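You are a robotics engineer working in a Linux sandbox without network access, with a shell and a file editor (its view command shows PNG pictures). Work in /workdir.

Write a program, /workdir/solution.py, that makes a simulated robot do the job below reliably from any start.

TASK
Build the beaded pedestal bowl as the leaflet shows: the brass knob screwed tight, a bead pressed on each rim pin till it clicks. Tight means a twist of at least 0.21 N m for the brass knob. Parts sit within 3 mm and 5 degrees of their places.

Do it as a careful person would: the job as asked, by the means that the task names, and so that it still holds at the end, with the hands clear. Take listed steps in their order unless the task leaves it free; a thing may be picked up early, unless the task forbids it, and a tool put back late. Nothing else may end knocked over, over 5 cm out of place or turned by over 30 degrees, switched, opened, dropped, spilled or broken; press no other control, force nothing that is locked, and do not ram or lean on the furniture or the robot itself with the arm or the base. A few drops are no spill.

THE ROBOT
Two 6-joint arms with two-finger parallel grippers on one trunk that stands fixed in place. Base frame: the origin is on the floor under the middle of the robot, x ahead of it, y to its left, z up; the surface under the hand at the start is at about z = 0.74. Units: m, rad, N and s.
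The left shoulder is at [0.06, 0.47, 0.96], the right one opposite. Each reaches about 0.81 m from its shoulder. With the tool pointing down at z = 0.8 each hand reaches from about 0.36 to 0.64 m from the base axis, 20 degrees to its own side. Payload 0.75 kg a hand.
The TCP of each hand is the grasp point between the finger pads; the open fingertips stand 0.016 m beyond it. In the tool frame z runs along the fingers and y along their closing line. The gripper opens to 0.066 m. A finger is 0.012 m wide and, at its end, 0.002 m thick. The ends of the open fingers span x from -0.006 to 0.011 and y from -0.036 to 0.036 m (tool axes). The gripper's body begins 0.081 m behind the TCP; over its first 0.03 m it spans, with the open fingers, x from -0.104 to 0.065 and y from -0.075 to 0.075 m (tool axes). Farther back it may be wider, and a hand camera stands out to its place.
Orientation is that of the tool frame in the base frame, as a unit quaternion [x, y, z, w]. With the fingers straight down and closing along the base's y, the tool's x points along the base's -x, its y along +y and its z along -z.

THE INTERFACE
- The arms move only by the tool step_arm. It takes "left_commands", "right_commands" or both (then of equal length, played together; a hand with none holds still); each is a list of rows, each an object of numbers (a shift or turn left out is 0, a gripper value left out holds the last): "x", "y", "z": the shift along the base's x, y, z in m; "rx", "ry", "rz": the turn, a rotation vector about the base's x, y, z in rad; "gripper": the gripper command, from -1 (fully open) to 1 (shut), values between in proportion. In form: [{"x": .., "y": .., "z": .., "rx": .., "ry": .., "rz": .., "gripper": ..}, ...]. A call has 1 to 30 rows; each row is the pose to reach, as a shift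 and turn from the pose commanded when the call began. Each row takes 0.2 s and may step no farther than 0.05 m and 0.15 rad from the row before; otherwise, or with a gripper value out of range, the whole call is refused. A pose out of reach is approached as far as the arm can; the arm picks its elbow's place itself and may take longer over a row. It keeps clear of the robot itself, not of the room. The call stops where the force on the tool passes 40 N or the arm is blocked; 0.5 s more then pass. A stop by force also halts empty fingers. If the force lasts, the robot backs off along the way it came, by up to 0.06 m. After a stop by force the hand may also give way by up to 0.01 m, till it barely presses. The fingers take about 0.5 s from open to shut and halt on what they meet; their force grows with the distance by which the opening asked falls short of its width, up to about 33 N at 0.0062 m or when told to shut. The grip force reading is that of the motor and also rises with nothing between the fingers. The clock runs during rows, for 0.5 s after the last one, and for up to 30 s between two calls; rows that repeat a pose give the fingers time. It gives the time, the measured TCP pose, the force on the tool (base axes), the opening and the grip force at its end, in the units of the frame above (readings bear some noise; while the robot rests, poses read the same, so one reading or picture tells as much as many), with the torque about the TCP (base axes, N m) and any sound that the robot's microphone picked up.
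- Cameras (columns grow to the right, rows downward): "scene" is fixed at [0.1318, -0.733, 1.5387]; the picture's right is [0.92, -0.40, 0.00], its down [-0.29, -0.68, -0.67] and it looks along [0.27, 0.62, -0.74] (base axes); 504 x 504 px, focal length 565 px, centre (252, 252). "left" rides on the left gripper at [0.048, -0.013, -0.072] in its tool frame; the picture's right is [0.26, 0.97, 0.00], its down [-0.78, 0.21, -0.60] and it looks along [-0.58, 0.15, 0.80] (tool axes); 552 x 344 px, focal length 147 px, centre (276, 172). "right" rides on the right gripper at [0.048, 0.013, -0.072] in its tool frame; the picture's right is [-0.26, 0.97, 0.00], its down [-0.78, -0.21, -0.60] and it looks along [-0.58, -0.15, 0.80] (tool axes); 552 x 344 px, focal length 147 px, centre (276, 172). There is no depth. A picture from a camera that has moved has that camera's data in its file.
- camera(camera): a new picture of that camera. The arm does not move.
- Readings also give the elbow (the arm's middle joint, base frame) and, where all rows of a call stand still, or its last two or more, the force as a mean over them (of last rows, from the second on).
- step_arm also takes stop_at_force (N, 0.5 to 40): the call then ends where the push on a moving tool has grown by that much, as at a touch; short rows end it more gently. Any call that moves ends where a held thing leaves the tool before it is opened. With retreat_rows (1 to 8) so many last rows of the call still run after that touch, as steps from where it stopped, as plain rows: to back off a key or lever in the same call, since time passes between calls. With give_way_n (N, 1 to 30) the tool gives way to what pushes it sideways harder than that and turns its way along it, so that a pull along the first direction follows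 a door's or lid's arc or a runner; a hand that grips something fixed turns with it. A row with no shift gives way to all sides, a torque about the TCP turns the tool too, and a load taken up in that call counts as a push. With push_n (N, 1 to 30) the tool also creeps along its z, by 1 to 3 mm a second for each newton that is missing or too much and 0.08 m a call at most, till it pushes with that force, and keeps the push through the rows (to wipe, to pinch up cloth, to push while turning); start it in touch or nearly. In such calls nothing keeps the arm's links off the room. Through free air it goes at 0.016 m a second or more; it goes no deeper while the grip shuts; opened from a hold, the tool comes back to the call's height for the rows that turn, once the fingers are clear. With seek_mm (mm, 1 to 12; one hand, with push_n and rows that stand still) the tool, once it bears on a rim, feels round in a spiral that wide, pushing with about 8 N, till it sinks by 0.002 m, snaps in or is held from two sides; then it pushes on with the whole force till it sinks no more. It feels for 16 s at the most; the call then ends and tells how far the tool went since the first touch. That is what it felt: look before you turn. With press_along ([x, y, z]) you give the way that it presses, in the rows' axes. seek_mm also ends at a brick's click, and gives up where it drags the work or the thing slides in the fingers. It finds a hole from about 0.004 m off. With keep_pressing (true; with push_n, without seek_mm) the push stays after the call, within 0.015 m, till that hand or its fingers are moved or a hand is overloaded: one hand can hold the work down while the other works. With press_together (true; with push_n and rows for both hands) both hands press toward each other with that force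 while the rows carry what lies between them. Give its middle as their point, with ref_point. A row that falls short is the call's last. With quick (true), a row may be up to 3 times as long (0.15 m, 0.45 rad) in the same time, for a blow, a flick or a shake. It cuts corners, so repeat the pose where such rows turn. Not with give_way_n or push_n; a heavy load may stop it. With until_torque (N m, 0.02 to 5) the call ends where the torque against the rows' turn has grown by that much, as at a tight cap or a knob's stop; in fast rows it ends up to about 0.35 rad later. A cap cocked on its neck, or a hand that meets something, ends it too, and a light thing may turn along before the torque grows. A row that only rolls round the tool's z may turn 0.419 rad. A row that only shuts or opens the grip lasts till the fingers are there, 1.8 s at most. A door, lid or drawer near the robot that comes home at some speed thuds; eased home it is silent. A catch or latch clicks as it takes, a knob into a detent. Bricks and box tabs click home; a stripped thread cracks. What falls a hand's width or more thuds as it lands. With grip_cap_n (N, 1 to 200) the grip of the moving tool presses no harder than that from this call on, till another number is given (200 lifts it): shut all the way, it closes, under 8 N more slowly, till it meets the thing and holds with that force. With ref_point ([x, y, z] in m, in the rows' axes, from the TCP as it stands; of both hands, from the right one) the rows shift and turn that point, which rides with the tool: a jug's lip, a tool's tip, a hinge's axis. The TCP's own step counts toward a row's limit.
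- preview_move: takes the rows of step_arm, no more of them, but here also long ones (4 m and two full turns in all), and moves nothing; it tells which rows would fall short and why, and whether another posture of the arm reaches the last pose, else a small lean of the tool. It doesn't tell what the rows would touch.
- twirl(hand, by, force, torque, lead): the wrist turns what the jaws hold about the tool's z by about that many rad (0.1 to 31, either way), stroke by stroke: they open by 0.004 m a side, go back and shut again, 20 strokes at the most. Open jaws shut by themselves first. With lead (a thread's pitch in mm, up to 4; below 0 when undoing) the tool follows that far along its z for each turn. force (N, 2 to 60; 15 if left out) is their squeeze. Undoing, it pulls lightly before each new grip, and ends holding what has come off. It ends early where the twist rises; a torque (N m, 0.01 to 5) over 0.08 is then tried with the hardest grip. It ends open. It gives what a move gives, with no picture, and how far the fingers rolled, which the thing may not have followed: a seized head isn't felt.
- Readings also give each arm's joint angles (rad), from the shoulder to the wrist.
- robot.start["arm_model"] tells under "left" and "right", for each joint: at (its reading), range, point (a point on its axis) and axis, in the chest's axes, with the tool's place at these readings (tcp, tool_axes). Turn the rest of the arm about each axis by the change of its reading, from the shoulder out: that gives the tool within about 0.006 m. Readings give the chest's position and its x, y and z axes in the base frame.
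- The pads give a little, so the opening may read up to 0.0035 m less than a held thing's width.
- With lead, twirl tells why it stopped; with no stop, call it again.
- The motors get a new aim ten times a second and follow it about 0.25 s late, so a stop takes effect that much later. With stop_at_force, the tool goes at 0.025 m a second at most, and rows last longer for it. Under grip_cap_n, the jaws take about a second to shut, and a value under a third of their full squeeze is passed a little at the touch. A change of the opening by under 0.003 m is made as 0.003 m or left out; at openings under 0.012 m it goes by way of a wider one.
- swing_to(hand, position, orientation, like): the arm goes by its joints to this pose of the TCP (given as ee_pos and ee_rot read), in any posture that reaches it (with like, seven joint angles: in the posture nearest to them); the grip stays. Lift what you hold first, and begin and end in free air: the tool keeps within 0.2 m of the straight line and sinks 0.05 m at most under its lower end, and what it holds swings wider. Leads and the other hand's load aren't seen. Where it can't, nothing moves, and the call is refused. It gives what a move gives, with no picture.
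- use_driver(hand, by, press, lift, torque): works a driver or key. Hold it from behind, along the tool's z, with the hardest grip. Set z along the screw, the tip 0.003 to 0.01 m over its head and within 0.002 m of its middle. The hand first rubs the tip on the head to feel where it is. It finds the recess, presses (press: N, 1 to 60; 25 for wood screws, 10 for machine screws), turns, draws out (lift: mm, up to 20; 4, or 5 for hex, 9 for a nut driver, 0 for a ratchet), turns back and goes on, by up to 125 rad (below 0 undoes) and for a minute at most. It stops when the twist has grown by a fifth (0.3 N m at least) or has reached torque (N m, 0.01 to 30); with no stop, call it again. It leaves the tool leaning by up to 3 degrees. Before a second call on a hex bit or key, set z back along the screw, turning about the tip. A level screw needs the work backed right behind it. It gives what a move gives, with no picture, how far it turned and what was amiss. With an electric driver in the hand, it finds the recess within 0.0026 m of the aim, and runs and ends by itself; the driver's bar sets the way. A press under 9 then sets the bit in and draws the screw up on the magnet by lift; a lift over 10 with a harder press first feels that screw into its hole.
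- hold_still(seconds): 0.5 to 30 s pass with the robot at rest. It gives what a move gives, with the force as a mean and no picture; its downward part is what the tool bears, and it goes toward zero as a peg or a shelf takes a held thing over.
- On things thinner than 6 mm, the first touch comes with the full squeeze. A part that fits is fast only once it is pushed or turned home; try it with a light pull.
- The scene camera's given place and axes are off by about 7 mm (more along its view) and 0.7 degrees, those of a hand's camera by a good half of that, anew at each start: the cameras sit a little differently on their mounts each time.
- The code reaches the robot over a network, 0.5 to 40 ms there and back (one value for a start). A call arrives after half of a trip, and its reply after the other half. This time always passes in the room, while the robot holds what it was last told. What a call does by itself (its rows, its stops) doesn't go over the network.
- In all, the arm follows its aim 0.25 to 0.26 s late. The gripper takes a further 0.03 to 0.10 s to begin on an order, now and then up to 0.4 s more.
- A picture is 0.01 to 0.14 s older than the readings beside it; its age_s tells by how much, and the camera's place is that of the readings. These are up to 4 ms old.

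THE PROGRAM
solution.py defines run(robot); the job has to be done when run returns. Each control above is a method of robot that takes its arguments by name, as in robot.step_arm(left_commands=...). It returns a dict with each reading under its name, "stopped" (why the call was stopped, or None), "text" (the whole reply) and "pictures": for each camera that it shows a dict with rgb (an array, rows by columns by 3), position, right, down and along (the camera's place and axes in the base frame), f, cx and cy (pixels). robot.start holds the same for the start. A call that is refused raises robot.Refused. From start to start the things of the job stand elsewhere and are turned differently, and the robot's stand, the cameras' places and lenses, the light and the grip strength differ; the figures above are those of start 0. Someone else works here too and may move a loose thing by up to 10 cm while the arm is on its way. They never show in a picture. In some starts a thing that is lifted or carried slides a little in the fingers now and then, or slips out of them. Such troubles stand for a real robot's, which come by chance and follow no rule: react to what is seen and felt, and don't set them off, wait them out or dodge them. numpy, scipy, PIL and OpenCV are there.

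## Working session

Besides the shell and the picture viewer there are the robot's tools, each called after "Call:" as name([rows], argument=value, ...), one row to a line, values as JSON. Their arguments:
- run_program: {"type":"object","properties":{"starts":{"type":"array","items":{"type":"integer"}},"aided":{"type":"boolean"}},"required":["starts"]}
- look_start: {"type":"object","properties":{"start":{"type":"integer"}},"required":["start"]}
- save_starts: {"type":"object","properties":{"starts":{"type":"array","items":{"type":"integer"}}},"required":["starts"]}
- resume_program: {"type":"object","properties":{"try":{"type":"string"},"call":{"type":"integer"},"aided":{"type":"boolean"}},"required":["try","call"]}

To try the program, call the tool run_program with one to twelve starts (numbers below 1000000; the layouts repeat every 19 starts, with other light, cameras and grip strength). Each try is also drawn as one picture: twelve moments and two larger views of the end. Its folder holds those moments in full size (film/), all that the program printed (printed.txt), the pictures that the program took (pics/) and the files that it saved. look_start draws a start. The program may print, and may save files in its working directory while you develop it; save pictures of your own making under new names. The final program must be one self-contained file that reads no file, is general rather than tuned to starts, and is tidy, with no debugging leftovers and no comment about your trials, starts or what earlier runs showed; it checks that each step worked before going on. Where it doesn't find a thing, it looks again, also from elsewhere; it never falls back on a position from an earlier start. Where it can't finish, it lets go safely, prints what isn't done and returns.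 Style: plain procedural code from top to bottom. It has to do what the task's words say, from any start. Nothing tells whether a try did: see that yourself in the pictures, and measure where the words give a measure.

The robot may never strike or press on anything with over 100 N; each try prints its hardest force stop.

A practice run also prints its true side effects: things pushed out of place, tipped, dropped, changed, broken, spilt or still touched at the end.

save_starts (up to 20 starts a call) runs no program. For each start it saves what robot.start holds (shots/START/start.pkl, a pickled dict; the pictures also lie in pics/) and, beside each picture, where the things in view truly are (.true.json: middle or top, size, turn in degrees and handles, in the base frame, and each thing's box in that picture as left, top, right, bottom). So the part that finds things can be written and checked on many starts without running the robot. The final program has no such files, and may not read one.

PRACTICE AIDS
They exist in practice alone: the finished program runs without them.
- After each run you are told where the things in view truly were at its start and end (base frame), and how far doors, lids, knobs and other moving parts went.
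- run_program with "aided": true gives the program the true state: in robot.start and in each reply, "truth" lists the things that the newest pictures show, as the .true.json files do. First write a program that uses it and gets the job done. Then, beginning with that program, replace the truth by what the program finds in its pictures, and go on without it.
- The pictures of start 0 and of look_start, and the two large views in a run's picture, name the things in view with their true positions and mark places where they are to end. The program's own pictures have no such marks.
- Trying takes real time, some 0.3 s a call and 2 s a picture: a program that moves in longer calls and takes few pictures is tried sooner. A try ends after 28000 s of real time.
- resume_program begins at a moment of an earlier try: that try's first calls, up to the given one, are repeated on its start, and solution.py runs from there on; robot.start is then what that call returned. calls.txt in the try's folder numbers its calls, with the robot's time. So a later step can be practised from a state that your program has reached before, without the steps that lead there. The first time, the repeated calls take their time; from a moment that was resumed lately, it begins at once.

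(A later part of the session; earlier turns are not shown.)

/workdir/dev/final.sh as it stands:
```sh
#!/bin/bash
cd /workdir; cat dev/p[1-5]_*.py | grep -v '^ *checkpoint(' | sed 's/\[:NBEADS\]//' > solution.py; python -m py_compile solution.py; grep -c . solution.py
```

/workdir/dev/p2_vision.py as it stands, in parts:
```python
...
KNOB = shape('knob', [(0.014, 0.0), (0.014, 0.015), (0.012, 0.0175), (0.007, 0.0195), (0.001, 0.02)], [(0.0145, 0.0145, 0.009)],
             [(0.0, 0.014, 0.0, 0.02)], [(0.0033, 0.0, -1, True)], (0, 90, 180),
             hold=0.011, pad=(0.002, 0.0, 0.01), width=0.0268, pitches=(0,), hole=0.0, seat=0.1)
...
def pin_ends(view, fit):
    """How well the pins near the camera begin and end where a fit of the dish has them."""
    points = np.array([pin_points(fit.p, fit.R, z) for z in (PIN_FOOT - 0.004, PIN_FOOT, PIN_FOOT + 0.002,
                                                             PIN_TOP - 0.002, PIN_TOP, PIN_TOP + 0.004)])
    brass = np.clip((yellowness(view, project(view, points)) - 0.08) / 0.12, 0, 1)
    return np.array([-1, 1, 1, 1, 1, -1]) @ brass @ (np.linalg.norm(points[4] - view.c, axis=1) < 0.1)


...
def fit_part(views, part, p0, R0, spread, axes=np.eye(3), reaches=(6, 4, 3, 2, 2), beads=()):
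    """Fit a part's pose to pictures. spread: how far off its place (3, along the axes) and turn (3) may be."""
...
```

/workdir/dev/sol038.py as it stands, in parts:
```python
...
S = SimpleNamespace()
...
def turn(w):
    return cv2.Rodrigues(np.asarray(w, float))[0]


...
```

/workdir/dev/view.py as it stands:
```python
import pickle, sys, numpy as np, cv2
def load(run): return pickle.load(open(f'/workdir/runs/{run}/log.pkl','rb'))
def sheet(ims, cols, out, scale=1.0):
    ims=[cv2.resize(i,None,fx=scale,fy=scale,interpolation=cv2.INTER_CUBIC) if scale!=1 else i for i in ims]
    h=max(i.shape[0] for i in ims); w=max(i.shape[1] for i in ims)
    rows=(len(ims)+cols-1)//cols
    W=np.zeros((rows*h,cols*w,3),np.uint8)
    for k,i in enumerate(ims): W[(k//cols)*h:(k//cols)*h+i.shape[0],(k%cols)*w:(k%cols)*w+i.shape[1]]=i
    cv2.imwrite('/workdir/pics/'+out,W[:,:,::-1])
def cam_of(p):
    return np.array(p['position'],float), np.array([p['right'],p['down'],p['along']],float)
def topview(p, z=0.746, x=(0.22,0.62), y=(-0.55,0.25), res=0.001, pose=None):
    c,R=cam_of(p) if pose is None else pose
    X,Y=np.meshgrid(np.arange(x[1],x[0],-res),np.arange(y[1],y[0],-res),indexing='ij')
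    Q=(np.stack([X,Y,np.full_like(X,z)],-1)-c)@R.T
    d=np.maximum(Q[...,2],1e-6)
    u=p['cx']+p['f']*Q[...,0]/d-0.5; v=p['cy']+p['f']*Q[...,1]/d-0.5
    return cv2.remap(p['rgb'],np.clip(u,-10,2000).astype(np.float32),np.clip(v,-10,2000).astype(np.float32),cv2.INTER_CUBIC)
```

```bash
cd /workdir/dev; cat p3_plan.py p4_find.py
```

```text
# ---------------------------------------------------------------- planning

def lattice(x, y, z, step=0.015):
    return np.stack(np.meshgrid(*(np.linspace(a, b, int((b - a) / step) + 2) for a, b in (x, y, z))), -1).reshape(-1, 3)


HAND = np.concatenate([lattice((-0.022, 0.022), (-0.075, 0.075), (-0.107, -0.081)), lattice((0.03, 0.065), (-0.005, 0.035), (-0.1, -0.068)),
                       lattice((-0.13, -0.04), (-0.038, 0.038), (-0.152, -0.103)), lattice((-0.04, 0.04), (-0.04, 0.04), (-0.24, -0.107), 0.025)])
JAW = np.concatenate([lattice((x - half, x + half), (0.0, thick), (z, z))[::2] for z, x, half, thick in (
    (0.016, 0.003, 0.0055, 0.003), (0.008, 0.003, 0.007, 0.005), (0.0, 0.002, 0.009, 0.009), (-0.01, 0.001, 0.012, 0.013), (-0.02, 0.0, 0.015, 0.018),
    (-0.035, 0.0, 0.021, 0.025), (-0.052, 0.0, 0.027, 0.031), (-0.066, 0.0, 0.025, 0.031))])
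FENCE = np.array([(-0.36, -0.5, 0.005), (0.3, 0.45, 1.0)])   # the hand stays in this box over the mat
LIFT = 0.025                                    # a thing is lifted straight up so far
TURNING_PITCHES = np.radians(np.arange(-45, 46, 6))


def thing(part, p, R=np.eye(3), strayed=False):
    S.things.append(SimpleNamespace(part=part, p=p, R=R, strayed=strayed, placed=False))
    return S.things[-1]


def centre(item):
    """The point of its axis where a thing is gripped."""
    return item.p + item.part.hold * item.R[:, 2]


def tilt(up):
    """How far a part is from upright, by its axis' upward share."""
    return np.arccos(np.clip(up, -1, 1))


def room_at(points, but=()):
    """How far each point is from the nearest thing."""
    tubes = [(*(centre(t) + (low - t.part.hold) * UP), high - low, inner or -1.0, outer)
             for t in S.things if not any(t is b for b in but) for inner, outer, low, high in t.part.solids]
    if not tubes:
        return np.ones(len(points))
    x, y, z, height, inner, outer = np.array(tubes).T
    px, py, pz = points.T[..., None]
    off = np.hypot(px - x, py - y)
    return np.maximum(np.maximum(off - outer, inner - off), np.maximum(pz - z - height, z - pz)).min(1)


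def clearance(poses, width, but=()):
    """The least distance of the hand from the things on the table, and of its body from the fence, over some poses."""
    hand = np.concatenate([HAND] + [(JAW + [0, width / 2, 0]) * [1, side, 1] for side in (-1, 1)])
    body = np.concatenate([p + HAND @ R.T for p, R in poses])
    return min((body - FENCE[0]).min(), (FENCE[1] - body).min(), *(room_at(p + hand @ R.T, but).min() for p, R in poses))


def strain(p, R):
    """How awkward a pose is for the arm: 0 at ease, 1 and more out of reach."""
    toward = heading(p - WRIST * R[:, 2])
    q = joints_for(true_tool, p, R, np.array([toward, 0.3, 1.5, 0.0, 1.2, wrap(toward - lean_and_yaw(R)[1])]))
    if length(gap(p, R, *true_tool(q)[:2])) > 0.001:
        return 2.0
    tcp, axes, _ = nominal_tool(q)
    wrist, (ahead, _, high) = tcp - WRIST * axes[:, 2], (tcp + HAND @ axes.T).T
    near_trunk = max((0.28 - tcp[0]) / 0.06, (0.29 - length(wrist[:2])) / 0.04, (0.16 - ahead[high < 0.99].min(initial=1.0)) / 0.01)
    return max(0.0, near_trunk, (-0.15 - q[1]) / 0.15, (q[1] - 0.9) / 0.27, (1.0 - q[2]) / 0.65, (q[2] - 2.3) / 0.3,
               np.interp(abs(q[3]), (0.5, 1.2, 2.0), (0.0, 0.875, 1.0)), (0.7 - q[4]) / 0.45, (q[4] - 1.8) / 0.3, (abs(wrap(q[5])) - 2.6) / 0.35)


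def backed(p, R, z):
    """The pose drawn back along the fingers, by 0.15 m at most, and on straight up to a height."""
    back = np.clip((p[2] - z) / R[2, 2], 0.0, 0.15)
    return at_height(p - back * R[:, 2], max(z, p[2])), R


def way_in(p, R):
    """Poses on the way between a pose and the height of travel."""
    return [backed(p, R, z) for z in np.arange(p[2], max(p[2], 0.2) + 0.01, 0.02)]


def cheapest(choices, width, but=(), least_room=0.002):
    """Of (cost, p, R), the pose that is best by its cost, the arm's ease and the room round the hand; or None."""
    best, least = None, np.inf
    for cost, p, R in sorted(choices, key=lambda choice: choice[0]):
        if cost > least:
            break
        effort = strain(p, R)
        if effort < 1 and cost + effort < least and all(strain(*pose) < 1.5 for pose in way_in(p, R)[::-3]):
            room = clearance(way_in(p, R) + way_in(p + LIFT * UP, R), width, but)
            cost += effort + 60 * max(0.015 - room, 0.0) + 1500 * max(0.002 - room, 0.0)
            if room > least_room and cost < least:
                best, least = (p, R), cost
    return best


def safe_height():
    """Where the TCP passes over everything, with what it holds."""
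    top = max([ROD_TOP] + [t.p[2] + t.part.solids[-1][3] for t in S.things if t is not S.carried])
    return top + 0.02 + (max(S.p[2] - held()[0][2], 0.025) if S.carried else 0.016)


def travel(p, R, opening=None):
    """Draw back, cross above everything and come in along the fingers. The jaws change only once the hand is clear."""
    z = safe_height()
    for _ in range(2):
        if S.p[2] < z - 0.01:
            move(*[backed(S.p, S.R, height) for height in np.linspace(S.p[2], z, 1 + int((z - S.p[2]) / 0.055 + 1))[1:]])
    if not S.exact:
        swing(S.p + 0.01 * UP, S.R)
    down = [backed(p, R, height) for height in np.linspace(z, p[2], int(max(z - p[2], 0.0) / 0.055) + 2)]
    move(*down, gripper=None if opening is None else jaws(opening))


def held():
    """The pose of what the hand holds."""
    return S.p + S.R @ S.held[0], S.R @ S.held[1]


def tool_for(p, R, height=0.0):
    """The tool's pose, near the attitude R, that sets the held part upright with that height of its axis at p."""
    R = turn(least_turn(R @ S.held[1][:, 2], UP)) @ R
    return p - height * UP - R @ S.held[0], R


def opening_for(part):
    return 0.03 if part is DISH else min(part.width + 0.016, OPENING)


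def grip_pose(item, R):
    """The TCP's place for a grip with this attitude."""
    if item.part is DISH:
        inward = R[:, 2] - item.R[:, 2] * (R[:, 2] @ item.R[:, 2])
        return centre(item) - 0.0785 * inward / length(inward) + 0.012 * R[:, 2]
    return centre(item) - R @ item.part.pad


def working_grips(item):
    """Attitudes, with their costs, from which the part can go straight on. The dish is taken by its wall, between two pins."""
    part, toward = item.part, heading(item.p)
    if tilt(item.R[2, 2]) > 0.4:
        return []
    if part is DISH:
        choices = [(abs(wrap(side - toward)) + 0.2 * (hand < 0) + 8 * (lean - 0.576), attitude(side - hand * np.pi / 2, 0.0, hand * lean))
                   for side in PIN_ANGLES + np.pi / 12 + yaw_of(item.R) for hand in (1, -1) for lean in (0.576, 0.72, 0.86)]
    else:
        liked = {'bead': -2.4, 'knob': 2.4}.get(part.name, 0.0)
        choices = [(0.2 * abs(off - liked) + 0.6 * rank, attitude(toward + off, np.radians(pitch)))
                   for rank, pitch in enumerate(part.pitches) for off in np.radians(np.arange(-165, 166, 15))]
    if part in (FOOT, COLLAR, DISH):
        choices = [(cost, R) for cost, R in choices if strain(grip_pose(item, R) - item.p + at_height(S.plinth.p, ROD_TOP + 0.01), R) < 0.9]
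    return [(cost, turn(least_turn(UP, item.R[:, 2])) @ R) for cost, R in choices]


def turning_grips(item):
    """Attitudes for moving a small part to a free spot; each costs by how far from upright the part would be there."""
    axis, ups = item.R[:, 2], np.array([attitude(0.0, pitch)[2] for pitch in TURNING_PITCHES])
    choices = [(pitch, attitude(np.arctan2(axis[1], axis[0]) + yaw, pitch)) for yaw in np.arange(24) * np.pi / 12 for pitch in TURNING_PITCHES]
    return [(4 * tilt(ups @ R.T @ axis).min() + 0.5 * abs(pitch), R) for pitch, R in choices
            if item.part is BEAD or item.part in (KNOB, COLLAR) and abs(R[:, 1] @ axis) < 0.15]


def plan_grip(item, grips, least_room):
    """The best of these attitudes that is within reach and clear of the other things, or None."""
    but = [item] + [t for t in S.things if t.part is RACK and centre(item)[2] > 1.7 * RACK.height]
    best = cheapest([(cost, grip_pose(item, R), R) for cost, R in grips], opening_for(item.part), but, least_room)


def free_spots(item):
    """A few places on the mat, well apart, with room for a thing."""
    spots, out = lattice((-0.11, 0.12), (-0.3, 0.3), (0.005, 0.005), 0.02)[::2], []
    room = np.min([room_at(spots + z * UP, [item]) for z in (0.0, 0.15)] + [MAT_HALF[0] + 0.03 - abs(spots[:, 0])], 0) - item.part.radius
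    for i in np.argsort(0.05 * np.linalg.norm(spots - [0.0, -0.1, 0.0], axis=1) - np.minimum(room, 0.05)):
        if room[i] > 0.015 and all(length(spots[i] - other) > 0.1 for other in out):
            out.append(spots[i])
    return out[:4]


def plan_rest():
    """A pose that puts the load down on a free spot, as near upright as the hand can bring it; or None."""
    part, spots, choices = S.carried.part, free_spots(S.carried), []
    for R in (turn(yaw * UP) @ S.R @ turn([0, by, 0]) for yaw in np.arange(12) * np.pi / 6 for by in np.radians(np.arange(-90, 91, 6))):
        body = (S.held[0] + (part.bulk if part is DISH else part.skin) @ S.held[1].T) @ R.T
        if R[2, 2] < -0.65:
            choices += [(4 * tilt((R @ S.held[1])[2, 2]), at_height(spot - body.mean(0), -body[:, 2].min()), R) for spot in spots]
    return cheapest(choices, opening_for(part), [S.carried])


# ---------------------------------------------------------------- finding

def convincing(fit, least=0.6):
    return fit.outline > least and not np.fmax(fit.ring, fit.pins) < 0.5 and fit.count >= 10 and abs(fit.swell) < 0.7


def best_fit(fits):
    return max(fits, key=lambda fit: fit.count)


def yaw_of(R):
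    return float(np.arctan2(R[1, 0], R[0, 0]))


def loose(part):
    return [t for t in S.things if t.part is part and not t.placed]


def forget(item):
    """A thing is not where it was thought to be; the search for it will begin there."""
    S.things = [t for t in S.things if t is not item]
    S.lost = item


def other_way_up(bead):
    """A bead has a top, but looks the same either way up: from now on take its other end for the top."""
    bead.p, bead.R, bead.placed = bead.p + BEAD.height * bead.R[:, 2], bead.R * [1, -1, -1], False


def take_stock(views):
    """Find the parts as they are laid out: standing on the mat, the beads in rows on their racks."""
    for part in (PLINTH, FOOT, COLLAR, DISH, KNOB, BEAD):
        lift, most = (RACK.height, 12) if part is BEAD else (0.0, 1)
        turns = np.arange(-2, 2) * np.pi / 24 if part is DISH else [0.0]
        spread = [0.004, 0.004, 0.002, 1e-4, 1e-4, 0.05 if part is DISH else 1e-4]
        fits = [best_fit(fit_part(views, part, p, turn(a * UP), spread) for a in turns)
                for p, score in likely_places(views, part, (0.0, 0.0), MAT_HALF + 0.05, lift, most + 3) if score > 0.25]
        for fit in sorted(filter(convincing, fits), key=lambda fit: -fit.outline):
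            if len(loose(part)) < most and all(length((fit.p - t.p)[:2]) > 0.8 * (part.radius + t.part.radius) for t in S.things):
                thing(part, at_height(fit.p, ground(fit.p) + lift), fit.R)
    pegs = [at_height(t.p, 0.0) for t in loose(BEAD)]
    for p in pegs if len(pegs) > 1 else []:
        along = sorted((other - p for other in pegs), key=length)[1]
        for share in (-0.4, -0.13, 0.13, 0.4):
            thing(RACK, p + share * along)


def confirm(item, view):
    """Is the thing where it is thought to be? A loose thing's place is brought up to date."""
    fit = fit_part([view], item.part, item.p, item.R, [0.003, 0.003, 0.0002, 1e-4, 1e-4, 0.02 if item.part is DISH else 1e-4])
    if item.placed or item.R[2, 2] < 0.9:
        fit.ring = np.nan
    there = convincing(fit, 0.55) and not (item.placed and length(fit.p - item.p) > 0.004)
    if there and not item.placed:
        item.p, item.R = at_height(fit.p, item.p[2]), fit.R
    return there


def views_round(p, distance):
    """Pictures of a place from up to three sides, the fingers about so far from it."""
    taken = []
    for _ in range(3):
        choices = []
        for yaw in heading(p) + np.arange(-5, 6) * np.pi / 6:
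            alike = max([np.cos(2 * (yaw - other)) for other in taken], default=0.0)
            for pitch, more in ((0.3, 0.0), (0.3, 0.06), (0.0, 0.06), (0.6, 0.06), (0.1, 0.13), (0.6, 0.13)):
                R = attitude(yaw, pitch)
                tcp = p - (distance + more) * R[:, 2]
                if room_at(np.linspace(p + 0.012 * UP, camera_on(tcp, R)[0], 25)[3:]).min() > 0:
                    choices.append((1.5 * max(alike + 0.5, 0.0) + 10 * more + abs(pitch - 0.3), tcp, R))
        pose = cheapest(choices, OPENING, least_room=0.012)
        if pose is None:
            return
        taken.append(lean_and_yaw(pose[1])[1])
        travel(*pose, OPENING)
        yield look(learn=True)


def fit_any_way(views, part, p):
    """Fit a part near a place on the ground, whichever way it lies there; None where it is not there."""
    fits = []
    for lean in np.radians(part.tilts):
        sides = np.arange(-2, 2) * np.pi / 24 if part is DISH else np.arange(12 if np.sin(lean) > 0.1 else 1) * np.pi / 6
        for R in (turn(side * UP) @ turn([0, lean, 0]) for side in sides):
            start = at_height(p - part.hold * R[:, 2], p[2] - (part.bulk if part is DISH else part.skin).dot(R[2]).min())
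            fits += [fit_part(views, part, start + rise * UP, R, [0.004, 0.004, 0.003, 0.1, 0.1, 0.2]) for rise in (0.0, -0.005, 0.005)]
    return max((fit for fit in fits if convincing(fit, 0.7)), default=None,
               key=lambda fit: fit.outline + 0.2 * np.nan_to_num([fit.ring, fit.pins], nan=0.5).sum())


def is_free(part, p):
    """Could the part stand here without being inside a known thing?"""
    return room_at(p[None] + min(part.hold, 0.012) * UP, [S.dish])[0] > 0.3 * part.radius


def places_round(part, spot):
    """Where the part may be, the likeliest first, by pictures of a spot on the ground or in the dish."""
    if spot[2] > 0:
        views, half, lifts = list(views_round(spot, 0.06)), 0.05, [spot[2]]
    else:
        cover = [(DISH, S.dish.p, S.dish.R)] if S.dish else []
        views, half, lifts = [without(view, cover) for view in views_round(spot, 0.14)], 0.16, [0.0, RACK.height][:1 + (part is BEAD)]
    places = [found for lift in lifts for found in likely_places(views, part, spot[:2], (half, half), lift, 25)]
    return [p for p, score in sorted(places, key=lambda found: -found[1]) if score > 0.36 and is_free(part, p)]


def search(part):
    """Look for a part round the place where it was lost, then in the dish, then all over the table within reach."""
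    near, axis = (at_height(S.lost.p, 0.0), S.lost.R[:, 2]) if S.lost else (np.zeros(3), UP)
    S.lost = None
    spots = sorted(lattice((-0.07, 0.09), (-0.3, 0.26), (0.0, 0.0), 0.3)[::2], key=lambda spot: length(spot - near))
    bowls = [t.p + DISH_FLOOR * UP for t in S.things if t.part is DISH and part is not FOOT and part is not PLINTH]
    tried = []
    for spot in [near] + bowls + spots:
        for p in [p for p in places_round(part, spot) if all(length(p - other) > 0.01 for other in tried)][:2]:
            tried.append(p)
            views = list(views_round(p + part.hold * UP, 0.03 + part.radius))
            fit = fit_any_way(views, part, p) if views else None
            if fit and is_free(part, fit.p + part.hold * (fit.R[:, 2] - UP)):
                item = thing(part, fit.p, fit.R, strayed=True)
                if tilt(fit.R[2, 2]) < 0.05 and abs(fit.p[2] - ground(fit.p)) < 0.002:   # it stands flat
                    item.p, item.R = at_height(centre(item), ground(fit.p)), turn(yaw_of(fit.R) * UP)
                if part is BEAD and fit.R[:, 2] @ axis < 0:
                    other_way_up(item)
                return


def find(part):
    """A loose part of this kind: one that has strayed, else the one farthest from the plinth."""
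    if S.lost or not loose(part):
        search(part)
    if not loose(part):
        raise Trouble('the %s was not found' % part.name)
    return max(loose(part), key=lambda t: (t.strayed, S.plinth and length(t.p - S.plinth.p)))


def see_held(view):
    """Measure how the part sits in the hand; it may have slid or tipped."""
    part, (p, R) = S.carried.part, held()
    if part.radius < 0.03:   # it is seen whole between the fingers
        view = SimpleNamespace(**{**vars(view), 'clear': np.ones_like(view.clear)})
    if part is DISH:
        for tips, spins in (([(x, y, 0.0) for x in (0.0, -0.04, 0.04, -0.11, 0.11) for y in (0.0, -0.05, 0.05)], [0.0]),
                            ([(0.0, 0.0, 0.0)], [0.0, -0.03, 0.03, -0.06, 0.06])):
            fits = [fit_part([view], part, S.p + T @ (p - S.p) + slid * S.R[:, 2], T @ R @ turn(spin * UP), [0.003] * 3 + [0.05] * 3)
                    for slid in (0.0, -0.006, 0.006) for T in (turn(S.R @ tip) for tip in tips) for spin in spins]
            fit = max(fits, key=lambda fit: fit.count + 25 * np.nan_to_num(fit.pins) + 4 * pin_ends(view, fit))
            p, R = fit.p, fit.R
    else:
        lean = [0.01 if part is KNOB else 0.04] * 2 + [1e-4]
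        fit = fit_part([view], part, p, R, [0.0015, 0.0005, 0.0012] + lean, S.R)
        if length(fit.p - p) > 0.0008 or not convincing(fit, 0.8):
            tips = [turn(a * S.R[:, 1]) for a in ((0.0, -0.3, 0.3) if part is BEAD else (0.0,))]
            fits = [fit_part([view], part, p + part.hold * (R - T @ R)[:, 2] - down * UP, T @ R, [0.002, 0.0005, 0.003] + lean, S.R)
                    for down in (0.0, 0.003, 0.006, 0.01) for T in tips]
            fit = max([fit] + fits, key=lambda fit: fit.count - 15 * abs(fit.swell - 0.08))
    if fit.outline > 0.5 and fit.count >= 15 and abs(fit.swell) < 0.7:
        S.held = S.R.T @ (fit.p - S.p), S.R.T @ fit.R


def marker():
    """The part by which the bowl's place is measured."""
    return S.dish or S.plinth


def shift_stack(p, R):
    marker().p, marker().R = p, R
    for t in S.things:
        if t.placed:
            t.p = at_height(p, t.p[2])
    for k, bead in S.beads.items():
        bead.p = pin_points(S.dish.p, S.dish.R, BEAD_SEAT)[k]


def past_load(view):
    """The view without what the hand holds and what stands on the marker."""
    p, R = view.tool
    load = [(S.carried.part, p + R @ S.held[0], R @ S.held[1])] if S.carried else []
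    return without(view, load + [(t.part, t.p, t.R) for t in S.things if t.placed and t.part is not BEAD and t.p[2] > marker().p[2]])


def see_stack(view):
    """Measure where the bowl stands. False where the view does not show it there."""
    part, p, R, view = marker().part, marker().p, marker().R, past_load(view)
    if part is DISH:
        fits = (fit_part([view], part, p, turn(np.radians(a) * UP) @ R, [0.003, 0.003, 0.0005, 0.003, 0.003, 0.03], beads=S.beads)
                for a in (0, 3, -3, 6, -6, 9, -9, 12, -12))
        fit = next((fit for fit in fits if fit.pins > 0.6 and not fit.outline < 0.5 and fit.count >= 30), None)
    else:
        fit = fit_part([view], part, p, R, [0.003, 0.003, 0.0001, 1e-4, 1e-4, 1e-4])
        fit = fit if fit.outline > 0.6 and fit.count >= 20 else None
    if fit and (part is DISH or length(fit.p - p) > 0.001):
        shift_stack(at_height(fit.p, part.seat), turn(yaw_of(fit.R) * UP))
    return fit is not None


def vantages(R):
    """Places over the table from which the camera sees the bowl past the fingers and their load, the best first."""
    rim, out = marker().p + marker().part.skin @ marker().R.T, []
    for x, y in np.mgrid[-0.16:0.17:0.04, -0.16:0.17:0.04].reshape(2, -1).T:
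        p = at_height(marker().p + [x, y, 0.0], safe_height())
        view = past_load(prepare(view_from(p, R, S.lens.rgb)))
        seen = sample(view.clear, project(view, rim)[None]).mean()
        effort = strain(p, R) if seen > 0.2 else 1.0
        if effort < 0.9:
            out.append((effort - 2 * seen + 4 * np.hypot(x, y) + length(p - S.p), p))
    return [p for _, p in sorted(out, key=lambda choice: choice[0])]


def check_stack(R):
    """Make sure of the bowl's place before a part is brought to it; if it has been moved, find it in the same pictures."""
    views = []
    for attempt in range(6):
        side = turn((0.0, 0.0, 0.0, 0.6, -0.6, 1.2)[attempt] * UP) @ R
        for p in vantages(side)[attempt % 3 * 2:][:1]:
            travel(p, side)
            view = look(learn=S.carried.part is BEAD)
            see_held(view)
            views.append(past_load(view))
            if see_stack(view):
                return
            p0, R0 = marker().p, marker().R
            for place, _ in likely_places(views[-3:], marker().part, p0[:2], (0.12, 0.12), p0[2], 2):
                shift_stack(place, R0)
                if see_stack(view):
                    return
            shift_stack(p0, R0)
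    raise Trouble('the bowl is not where it was')
```

```bash
cd /workdir/dev; cat p5_job.py; cat wrap.py
```

```text
# ---------------------------------------------------------------- handling

STROKE, THREAD = 2.4, 0.001                     # the wrist's roll to either side, the thread's pitch
SNUG, TIGHT, AMPLE = 0.14, 0.275, 0.31          # torques: that ends a stroke, that will do, that ends the tightening
KNOB_PROUD, BEAD_PROUD = 0.005, 0.007           # a loose knob stands so far over its seat, a loose bead's top over its pin
FINGER_END, DISH_WALL = np.array([0.003, 0.0, 0.016]), 0.598


def grip(item, R):
    """Pick a thing up; it is looked at again just before the jaws shut. False where it is not there or not caught."""
    part = item.part
    travel(grip_pose(item, R) - 0.04 * R[:, 2], R, opening_for(part))
    if not confirm(item, look(learn=True)):
        return False
    move((grip_pose(item, R), R), step=0.012)
    if not confirm(item, look()):
        return False
    settle(grip_pose(item, R), within=0.0007)
    set_jaws(0.0)
    if abs(S.width - part.width) > 0.003:
        set_jaws(opening_for(part))
        return False
    p, axes = S.R.T @ (item.p - S.p), S.R.T @ item.R
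    if part is DISH:   # its wall settles along the fingers
        slant = least_turn(axes[:, 2], -UP)
        tip = turn(slant * (1 - DISH_WALL / length(slant)))
        p, axes = tip @ p, tip @ axes
    else:              # the jaws centre it
        p[1] = -part.hold * axes[1, 2]
    S.carried, S.held = item, (p, axes)
    move((S.p + (1.6 if part is DISH else 1.0) * LIFT * UP, R), step=0.012)
    see_held(look())
    return True


def let_go():
    item, S.carried = S.carried, None
    item.p, item.R = held()
    set_jaws(opening_for(item.part))


def set_aside():
    """Put the load down on a free spot. How it comes to lie has to be seen afresh."""
    item, pose = S.carried, plan_rest()
    if pose is None:
        raise Trouble('there is no free spot for the ' + item.part.name)
    travel(pose[0] + LIFT * UP, pose[1])
    look()
    move((pose[0] + 0.006 * UP, pose[1]), step=0.006)
    move((pose[0] - 0.001 * UP, pose[1]), step=0.002, free=False)
    let_go()
    forget(item)


def fetch(part):
    """Pick up a part of this kind. One that has tumbled or lies in a tight place is first moved to a free spot."""
    for _ in range(16):
        item = find(part)
        R = plan_grip(item, working_grips(item), 0.002)
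        ready = R is not None
        R = R if ready else plan_grip(item, turning_grips(item), -0.005)
        if R is None:
            raise Trouble('there is no way to grip the ' + part.name)
        if not grip(item, R):
            forget(item)
        elif ready:
            return item
        else:
            set_aside()
    raise Trouble('the %s could not be picked up' % part.name)


def fell_into_place(item, seat):
    """After a slip: is the part on its rod or pin?"""
    if length((item.p - seat)[:2]) > 0.02:
        return False
    item.p, item.R, item.placed = seat, turn(yaw_of(item.R) * UP), True
    return any(confirm(item, view) for view in views_round(centre(item), 0.04 + item.part.radius))


def bring(part, put_on, seat):
    """Fetch a part and put it on; seat() gives its place. After a miss or a slip, begin with it anew."""
    for _ in range(4):
        try:
            item = fetch(part)
            if put_on(item):
                break
            set_aside()
        except Dropped:
            item, S.carried = S.carried, None
            item.p, item.R = held()
            print('The %s slipped out of the fingers.' % part.name)
            note(S.robot.hold_still(seconds=3))
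            if fell_into_place(item, seat()):
                break
            forget(item)
    else:
        raise Trouble('the %s would not go on' % part.name)
    item.p, item.R, item.placed = seat(), turn(yaw_of(item.R) * UP), True
    return item


def thread_on(tip, height, depth):
    """From just above, lower the held part's hole (at that height of its axis) over a tip. True where it went on."""
    hole = S.held[0] + height * S.held[1][:, 2]
    settle(tip, hole, 0.0004, slack=1.0)
    for _ in range(2):
        sink(fine_step(hole, tip - depth * UP)[1])
        if (S.p + S.R @ hole)[2] < tip[2] - 0.55 * depth:
            return True
    return False


def lower_onto(tip, R, height, depth):
    """Bring the held part's hole down over the rod or a pin; tip() gives its end. After a miss, try round about."""
    for attempt in range(6):
        aside = 0.0012 * (attempt > 1) * np.array([np.cos(2.4 * attempt), np.sin(2.4 * attempt), 0.0])
        if attempt % 3 == 0:
            check_stack(R)
            travel(*tool_for(tip() + 0.018 * UP, R))
        see_held(look())
        move(tool_for(tip() + 0.005 * UP, R, height), step=0.005)
        view = look()
        see_held(view)
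        if S.dish:
            see_stack(view)
        if thread_on(tip() + aside, height, depth):
            return True
        move(tool_for(tip() + 0.018 * UP, R, height), free=False)
    return False


def on_axis(z):
    return at_height(S.plinth.p, z)


def slide_down_rod(item):
    """Slide the held part down the rod, turned as the plinth is, and let go once it is seen on its seat."""
    part = item.part
    R = tool_for(S.p, turn(-wrap(12 * yaw_of(held()[1])) / 12 * UP) @ S.R)[1]
    if not lower_onto(lambda: on_axis(ROD_TOP), R, part.hole, 0.007):
        return False
    p, R = tool_for(on_axis(part.seat), R)
    move((p + 0.006 * UP, R), step=0.005, free=False)
    move((p - 0.002 * UP, R), step=0.002, free=False)
    see_held(look())
    if held()[0][2] > part.seat + 0.008:
        move((p + (ROD_TOP - part.seat + 0.01) * UP, R), step=0.008, free=False)
        return False
    let_go()
    return True


def stack(part):
    item = bring(part, slide_down_rod, lambda: on_axis(part.seat))
    if part is DISH:
        S.dish = item


def bearing_down(turns):
    """Aims that turn the gripped knob about the rod and bear down on it, so that the plinth stays put."""
    yaw, q, lead, aims = lean_and_yaw(S.R)[1], S.q, lead_for(-7 * UP), []
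    for by in turns:
        R = attitude(yaw - by)
        q = joints_for(true_tool, at_height(S.plinth.p - R @ KNOB.pad, S.p[2]), R, q)
        aims.append(q + S.sag + lead)
    return aims


def stroke():
    """Turn the knob as far as the wrist goes. True where it came snug on the way."""
    by = STROKE - S.q[5]
    aims = bearing_down(np.linspace(0.0, by, int(by / 0.12) + 2))
    play(aims[:1])
    play(aims[1:], until_torque=SNUG)
    return 'torque' in (S.reply['stopped'] or '')


def tighten(felt):
    """Turn on in small steps, each felt at rest. Gives the torque that the knob has borne twice so far."""
    play(bearing_down([0.0]))
    for _ in range(14):
        play([S.aim + [0.0, 0.0, 0.0, 0.0, 0.0, 0.04]])
        felt.append(S.reply['right_wrist_torque'][2])
        if sorted(felt)[-2] > AMPLE:
            break
    return np.mean(sorted(felt)[-2:])


def grip_knob_anew(item, R):
    """Let go, turn the wrist back and grip again, clear of the dish's floor."""
    for _ in range(3):
        set_jaws(opening_for(KNOB))
        play([joints_for(true_tool, S.p + 0.006 * UP, S.R, S.q) + S.sag])
        play([np.r_[S.aim[:5], -STROKE]])
        settle(grip_pose(item, R) + 0.001 * UP, slack=0.001)
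        set_jaws(0.0)
        if abs(S.width - KNOB.width) < 0.003:
            return
    raise Trouble('the knob is not between the fingers')


def screw_down():
    """Run the knob down its thread in strokes, then tighten it till it withstands the twist."""
    R = attitude(heading(S.plinth.p) + STROKE)
    item = bring(KNOB, lambda _: lower_onto(lambda: on_axis(ROD_TOP), R, 0.0, 0.007), lambda: on_axis(KNOB.seat + KNOB_PROUD))
    if not S.carried:
        travel(grip_pose(item, R) + 0.01 * UP, R, opening_for(KNOB))
        look(learn=True)
        grip_knob_anew(item, R)
    S.carried, felt, torques = None, [0.0], []
    for _ in range(16):
        start, snug = S.q[5], stroke()
        item.p = on_axis(max(item.p[2] - THREAD * (S.q[5] - start) / (2 * np.pi), KNOB.seat))
        grip_knob_anew(item, R)
        if snug:
            torques.append(tighten(felt))
            if torques[-1] > (TIGHT if len(torques) < 4 else 0.24):
                set_jaws(opening_for(KNOB))
                return
    set_jaws(opening_for(KNOB))
    raise Trouble('the knob did not come tight')


def pin_at(k, z=PIN_TOP):
    return pin_points(S.dish.p, S.dish.R, z)[k]


def plan_pin(k):
    """The best attitude for setting the held bead on a pin."""
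    best, least, upright = None, np.inf, tool_for(pin_at(k), S.R)[1]
    for a in np.arange(24) * np.pi / 12:
        R = turn(a * UP) @ upright
        p = pin_at(k, PIN_FOOT) - R @ S.held[0]
        room = clearance([(p, R), (p + 0.015 * UP, R)], opening_for(BEAD), [S.carried, S.dish])
        cost = max(strain(p, R), strain(p + 0.045 * UP, R)) + 100 * max(0.008 - room, 0.0) + 0.1 * abs(wrap(a))
        if cost < least:
            best, least = R, cost
    return best


def set_on_pin(k):
    on = lower_onto(lambda: pin_at(k), plan_pin(k), 0.0, 0.011)
    if on:
        let_go()
    return on


def plan_press(top):
    """The attitude for pressing on a bead: the fingers' ends level, the camera on the side of the dish."""
    choices = [(attitude(heading(top) - hand * np.pi / 2, 0.0, hand * lean), lean) for hand in (1, -1) for lean in (0.0, 0.12, 0.25, 0.35)]
    return min(choices, key=lambda c: strain(top + 0.035 * UP - c[0] @ FINGER_END, c[0]) + 1.5 * c[1] + c[0][:, 0] @ (top - S.dish.p))[0]


def press_bead(k):
    """Press on the bead with the shut fingers, harder and harder till it clicks. A lean inward keeps the bowl from tipping."""
    R, clicks = plan_press(pin_at(k) + BEAD_PROUD * UP), S.clicks
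    travel(pin_at(k) + (BEAD_PROUD + 0.012) * UP - R @ FINGER_END, R, 0.0)
    see_stack(look(learn=True))
    top, inward = pin_at(k) + BEAD_PROUD * UP, at_height(S.dish.p - pin_at(k), 0.0) / PIN_RING
    settle(top, FINGER_END, 0.0008, slack=1.0)
    sink(fine_step(FINGER_END, top - 0.002 * UP)[1])
    for force in range(5, 38, 4):
        end = S.p + S.R @ FINGER_END
        if S.clicks > clicks or S.reply['right_force'][2] > 34 or S.reply['stopped'] or end[2] < top[2] - 0.0055:
            break
        q = joints_for(true_tool, at_height(top, end[2]) - S.R @ FINGER_END, S.R, S.q)
        play([q + S.sag + lead_for(force * (0.1 * inward - UP))] * 2)
    move((S.p + 0.02 * UP, S.R), free=False)


def fit_bead(k):
    """Set a bead on a pin and press it till it clicks. Without a click it may be missing or, after a fall, upside down."""
    clicks = S.clicks
    for _ in range(4):
        if k not in S.beads:
            S.beads[k] = bring(BEAD, lambda _: set_on_pin(k), lambda: pin_at(k, BEAD_SEAT))
        if S.clicks == clicks:
            press_bead(k)
        if S.clicks > clicks:
            return
        if not any(confirm(S.beads[k], view) for view in views_round(centre(S.beads[k]), 0.05)):
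            forget(S.beads.pop(k))
        elif S.beads[k].strayed:
            other_way_up(S.beads.pop(k))
    raise Trouble('the bead did not click')


def withdraw():
    """Put down what the hand holds and take it clear of the work."""
    mishaps = suppress(Dropped, Trouble, S.robot.Refused)
    if S.carried:
        with mishaps:
            set_aside()
    if S.carried:
        let_go()
    with mishaps:
        travel(np.array([-0.05, -0.2, 0.25]), attitude(0.0), OPENING)


def run(robot):
    quarters_first = (0, 3, 6, 9, 1, 2, 4, 5, 7, 8, 10, 11)
    undone = ['foot', 'collar', 'dish', 'knob'] + ['bead %d' % (k + 1) for k in quarters_first]
    begin(robot)
    try:
        park_left_arm()
        find_mat()
        take_stock(survey())
        S.plinth, *_ = [find(part) for part in (PLINTH, DISH, FOOT)]
        S.plinth.placed = True
        checkpoint('stock')
        for part in (FOOT, COLLAR, DISH):
            stack(part)
            undone.remove(part.name)
        checkpoint('dish')
        screw_down()
        undone.remove('knob')
        checkpoint('knob')
        for k in quarters_first[:NBEADS]:
            try:
                fit_bead(k)
                undone.remove('bead %d' % (k + 1))
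            except Trouble as trouble:
                print('Pin %d: %s.' % (k + 1, trouble))
                withdraw()
            checkpoint('bead%d' % k)
    except (Trouble, robot.Refused) as trouble:
        print('Stopped: %s.' % trouble)
    withdraw()
    print('Not done: ' + ', '.join(undone) if undone else 'Done.')


# ---- development wrapper (not part of the final program) ----
import pickle as _pickle, time as _time, traceback as _tb
_inner_run = run
_out = open('trace.txt', 'w', buffering=1); _print = print
def print(*a, **k):
    _print(*a, file=_out)
    if str(a[0]).startswith(('Traceback', 'wall', 'Not done', 'Done', 'Stopped', 'Pin ', 'The ')): _print(str(a[0])[-300:])
class _Spy:
    def __init__(self, robot):
        self._r = robot; self.Refused = robot.Refused; self.start = robot.start
        self.log = [dict(call='start', args={}, reply=self._plain(robot.start))]
    def _plain(self, r):
        d = {k: v for k, v in r.items() if k != 'pictures'}
        d['pictures'] = {c: dict(p) for c, p in r.get('pictures', {}).items()}
        return d
    def __getattr__(self, name):
        f = getattr(self._r, name)
        def call(**kw):
            try:
                r = f(**kw)
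            except self._r.Refused as e:
                self.log.append(dict(call=name, args=kw, refused=str(e))); raise
            self.log.append(dict(call=name, args=kw, reply=self._plain(r)))
            return r
        return call
NBEADS = 12
def run(robot):
    global SPY
    t0 = _time.time()
    SPY = _Spy(robot)
    try:
        _inner_run(SPY)
    except Exception:
        print(_tb.format_exc())
    finally:
        _pickle.dump(SPY.log, open('log.pkl', 'wb')); print('wall %.0f cpu %.0f' % (_time.time() - t0, _time.process_time()))

def checkpoint(name):
    _pickle.dump({k: v for k, v in vars(S).items() if k != 'robot'}, open('state_%s.pkl' % name, 'wb'))
    print('CHECKPOINT', name, 'call', len(SPY.log) - 1 + getattr(S, 'calls0', 0))
def restore(robot, run, name, calls0):
    vars(S).update(_pickle.load(open('/workdir/runs/%s/state_%s.pkl' % (run, name), 'rb')))
    S.robot = robot; S.calls0 = calls0; S.exact = getattr(S, 'exact', True)
    for t in getattr(S, 'things', []): t.part = globals()[t.part.name.upper()]; t.strayed = getattr(t, 'strayed', False)
    np.set_printoptions(suppress=True, linewidth=200, precision=2)
def say(tag, p=None, R=None):
    r = S.reply
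    print(tag, 'p', np.round(S.p * 1000, 1), '' if p is None else 'miss ' + str(np.round(gap(S.p, S.R, p, R) * 1000, 1)), 'w %.1f' % (S.width * 1000), 'F', r['right_force'], 'bend', np.round(S.bend * 1000, 1), r['stopped'] or '', r.get('sound', ''), '#%d' % (len(SPY.log) - 1))
def tell(tag, f):
    print(tag, 'p', np.round(f.p * 1000, 1), 'rot', np.round(np.degrees(turn_of(f.R)), 1), 'swell %.2f out %.2f ring %.2f pins %.2f n %d' % (f.swell, f.outline, f.ring, f.pins, f.count), 'doubt', np.round(f.doubt[:6] * 1000, 1))

np.set_printoptions(suppress=True, linewidth=200, precision=2)
def _n(): return '#%d' % (len(SPY.log) - 1)
def _trace(name, show):
    if name not in globals(): return
    f = globals()[name]
    def g(*a, **k):
        r = f(*a, **k)
        print(name, show(r, *a, **k), _n())
        return r
    globals()[name] = g
_fit = fit_part; _last = [None]
def fit_part(*a, **k):
    _last[0] = _fit(*a, **k); return _last[0]
def _lf():
    f = _last[0]; return 'p %s tilt %s sw %.2f out %.2f ring %.2f pins %.2f n %d' % (np.round(f.p * 1000, 1), np.round(np.degrees(f.R[:2, 2]), 1), f.swell, f.outline, f.ring, f.pins, f.count)
def _arm(): return 'tcp %s w %.1f F %s %s' % (np.round(S.p * 1000, 1), S.width * 1000, S.reply['right_force'], 'STOP' if S.reply['stopped'] else '')
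_trace('confirm', lambda r, item, *a, **k: '%s %s %s' % (item.part.name, r, _lf()))
_trace('see_held', lambda r, *a, **k: 'True held %s tilt %s' % (np.round(S.held[0] * 1000, 1), np.round(np.degrees(held()[1][:2, 2]), 1)) + ' last ' + _lf()[_lf().index('sw'):])
_trace('plan_grip', lambda r, item, *a, **k: '%s %s' % (item.part.name, None if r is None else 'lean %s yaw %.0f' % (np.round(np.degrees(lean_and_yaw(r)[0][:2])), np.degrees(lean_and_yaw(r)[1]))))
_trace('settle', lambda r, t, point=np.zeros(3), *a, **k: 'miss %s step %s %s' % (np.round((S.p + S.R @ point - t) * 1000, 1), np.round(fine_step(point, t)[FINE] * 1000, 1), _arm()))
_trace('thread_on', lambda r, tip, h, *a: '%s hole %s %s' % (r, np.round((held()[0] + h * held()[1][:, 2] - tip) * 1000, 1), _arm()))
_trace('take_stock', lambda r, *a: ' '.join('%s%s' % (t.part.name, np.round(t.p * 1000).astype(int)) for t in S.things if t.part is not RACK))
_trace('search', lambda r, part: [(part.name, np.round(centre(t) * 1000, 1), t.R[:, 2]) for t in loose(part) if t.strayed])
_trace('places_round', lambda r, part, spot: '%s %s -> %s' % (part.name, np.round(spot * 1000), [np.round(p * 1000).astype(int).tolist() for p in r[:5]]))
_trace('fit_any_way', lambda f, views, part, p: None if f is None else '%d views centre %s axis %s sw %.2f out %.2f ring %.2f pins %.2f n %d' % (len(views), np.round((f.p + part.hold * f.R[:, 2]) * 1000, 1), f.R[:, 2], f.swell, f.outline, f.ring, f.pins, f.count))
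_trace('plan_rest', lambda r: None if r is None else 'tcp %s lean %s tilt %.0f' % (np.round(r[0] * 1000), np.round(np.degrees(lean_and_yaw(r[1])[0][:2])), np.degrees(tilt((r[1] @ S.held[1])[2, 2]))))
_trace('fell_into_place', lambda r, item, seat: '%s %s' % (r, np.round(item.p * 1000)))
_trace('slide_down_rod', lambda r, item: '%s %s off %s' % (r, item.part.name, np.round((item.p - on_axis(item.part.seat)) * 1000, 1)))
_trace('let_go', lambda r, *a, **k: _arm())
_trace('tighten', lambda r, felt: '%.2f %s %s' % (r, felt[-14:], _arm()))
_trace('stroke', lambda r, *a, **k: '%s q6 %.2f T %s %s' % (r, S.q[5], S.reply['right_wrist_torque'], _arm()))
_trace('see_stack', lambda r, *a, **k: '%s yaw %.1f %s' % (r, np.degrees(turn_of(_last[0].R)[2]), _lf()))
_trace('press_bead', lambda r, k: 'pin %d t %.0f' % (k, S.reply['time']))
_trace('plan_pin', lambda r, k: 'pin %d lean %s yaw %.0f' % (k, np.round(np.degrees(lean_and_yaw(r)[0][:2])), np.degrees(lean_and_yaw(r)[1])))
_note = note
def note(reply):
    _note(reply)
    if reply.get('stopped') or 'heard' in reply: print('   !!', reply.get('stopped'), reply.get('heard'), _arm(), _n())
def truth(tag='', names=('plinth', 'dish', 'knob')):
    r = S.robot.camera(camera='scene')
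    print('   ', tag, ' | '.join('%s %s y%s t%s' % (t['name'].split()[-1], np.round(np.array(t['centre']) * 1000).astype(int), t['yaw'], t['tilt']) for t in r.get('truth', []) if t['name'].split()[-1] in names))
```

```bash
cd /workdir; cat dev/t37.py; cat dev/sum.py; ls runs | tail -20; df -h /workdir | tail -1
```

```text
from rp import *
import time
pool=pickle.load(open('pool%s.pkl'%sys.argv[1],'rb')); rng=np.random.default_rng(int(sys.argv[1])); E=[]; t0=time.time()
for run,i,v,p,R,fs in pool:
    S.p,S.R=v.tool; S.carried=SimpleNamespace(part=DISH)
    for trial in range(3):
        s=[0,1,1][trial]
        T=turn(S.R@(np.radians([3,3,2.5])*rng.uniform(-1,1,3)*s)); d=S.R@(np.array([.003,.0005,.008])*rng.uniform(-1,1,3)*s)
        p1,R1=S.p+T@(p-S.p)+d,T@R; S.held=(S.R.T@(p1-S.p),S.R.T@R1)
        see_held(v); e=(held()[0]-p)*1000; E.append((s,length(e[:2]),length(e)))
        if length(e)>1.5: print(run,i,trial,np.round(S.R.T@d*1000,1),np.round(np.degrees(S.R.T@turn_of(T)),1),np.round(e,1))
E=np.array(E)
for s in (0,1): print(s,len(E[E[:,0]==s]),np.round(np.percentile(E[E[:,0]==s,1],[50,90,100]),2))
print((time.time()-t0)/len(E))
import sys,re,glob,numpy as np
def nums(s): return np.array([float(x) for x in s.split()])
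for f in sorted(glob.glob('/workdir/runs/%s_*/trace.txt'%sys.argv[1])):
    print('==',f.split('/')[-2]); part='';H=[];T=[];out=[]
    def flush():
        if H:
            h=np.array(H); d=np.abs(h-h[0]).max(0)
            if len(sys.argv)>2 or d.max()>0.8 or len(T)>1 or not ok: out.append('%s d%s %s%s'%(part,np.round(d,1),' '.join(T),'' if ok else ' SEEFAIL'))
    ok=True
    for l in open(f):
        if l.startswith('plan_grip'): flush(); part=l.split()[1]; H=[];T=[];ok=True
        if l.startswith('see_held'):
            H.append(nums(re.search(r'held \[(.*?)\]',l).group(1))); ok&=l.split()[1]=='True'
        if l.startswith('thread_on'): T.append(l.split()[1][0]+re.sub(r'\s+',' ',re.search(r'hole (\[.*?\])',l).group(1)))
        if l.startswith(('search','places_round','fit_any','plan_rest','fell_','The ','Pin ','Stopped','Traceback','Not done','<run','INJ','    NOW','slide_down_rod False')) or l.startswith('confirm') and 'False' in l or '!!' in l and 'torque grew' not in l and 'None snap' not in l: flush(); H=[]; out.append(l.strip()[:230])
    flush()
    txt=open(f).read()
    print('\n'.join('  '+o for o in out)); print('  snaps',[float(x) for x in re.findall(r'None snap.*, ([-\d.]+)\]',txt)],'withstands',re.findall(r'tighten ([\d.]+)',txt),re.findall(r'wall \d+',txt))
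038_start24
038_start25
038_start26
038_start27
038_start28
038_start29
039_start30
039_start31
039_start32
039_start33
039_start34
039_start35
039_start36
039_start37
040_start31
040_start32
040_start38
040_start39
040_start40
040_start41
/dev/vda        252G   11G   71G  13% /
```

```bash
cd /workdir/dev; cp p4_find.py p4_prev.txt; python - <<'E'
s=open('p4_find.py').read()
old=s[s.index("        for tips, spins in (([(x, y, 0.0)"):s.index("    else:\n        lean = [0.01 if part is KNOB")]
new='''        tips = [(x, y, 0.0) for x in (0.0, -0.04, 0.04, -0.11, 0.11) for y in (0.0, -0.05, 0.05)]
        for tips in (tips, [(0.0, 0.0, z) for z in (0.0, -0.025, 0.025, -0.05, 0.05)]):
            fits = [fit_part([view], part, S.p + T @ (p - S.p) + slid * S.R[:, 2], T @ R, [0.003] * 3 + [0.05] * 3)
                    for slid in (0.0, -0.006, 0.006) for T in (turn(S.R @ tip) for tip in tips)]
            fit = max(fits, key=lambda fit: fit.count + 25 * np.nan_to_num(fit.pins) + 4 * pin_ends(view, fit))
            p, R = fit.p, fit.R
'''
s=s.replace(old,new)
s=s.replace("abs(fit.swell) < 0.7\n\n\ndef best_fit","abs(fit.swell) < 1.1 * fit.outline\n\n\ndef best_fit")
open('p4_find.py','w').write(s)
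E
grep -n "1.1 \* fit" p4_find.py; cat rp.py | head -20; (timeout 550 python t37.py 0 > a.txt 2>&1 &) ; timeout 550 python t37.py 1 > b.txt 2>&1; sleep 5; cat a.txt b.txt
```

```text
6:    return fit.outline > least and not np.fmax(fit.ring, fit.pins) < 0.5 and fit.count >= 10 and abs(fit.swell) < 1.1 * fit.outline
"""Offline replay: rebuild calibrated views from a log."""
import sys, glob; sys.path.insert(0,'/workdir/dev')
from view import load, sheet, pickle, topview
for _f in sorted(glob.glob('/workdir/dev/p[1-9]_*.py')): exec(compile(open(_f).read(),_f,'exec'))
np.set_printoptions(linewidth=200,suppress=True,precision=2)
def views_of(run, learn=lambda i,n,w: n<13 or w>0.05):
    L=load(run)
    class Fake:
        start=L[0]['reply']
        def camera(self,camera): return self.cur
    F=Fake(); begin(F); out={}
    for i,e in enumerate(L[1:],1):
        if 'reply' not in e: continue
        if e['call']!='camera':
            if 'right_ee_pos' in e['reply']: note(e['reply'])
        elif e['args']['camera']=='right':
            F.cur=e['reply']
            if not S.fixes:
                pic=F.cur['pictures']['right']; fix=grid_pose(pic,*camera_on(S.p,S.R),(0.008,0.08)); sh=np.arange(-6,7)
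                if fix is None: continue
0 35 [0.08 0.4  0.87]
1 70 [0.06 0.42 0.96]
2.89103787285941
```

```bash
cd /workdir/dev; sleep 20; cat a.txt; echo; cat b.txt; pgrep -fa t37
```

```text
038_18 89 2 [-1.6  0.4 -7.1] [-2.5  2.   1.4] [-0.4 -1.7  9.3]
0 40 [0.08 0.41 0.74]
1 80 [0.06 0.4  1.73]
2.9083727399508157

0 35 [0.08 0.4  0.87]
1 70 [0.06 0.42 0.96]
2.89103787285941
```

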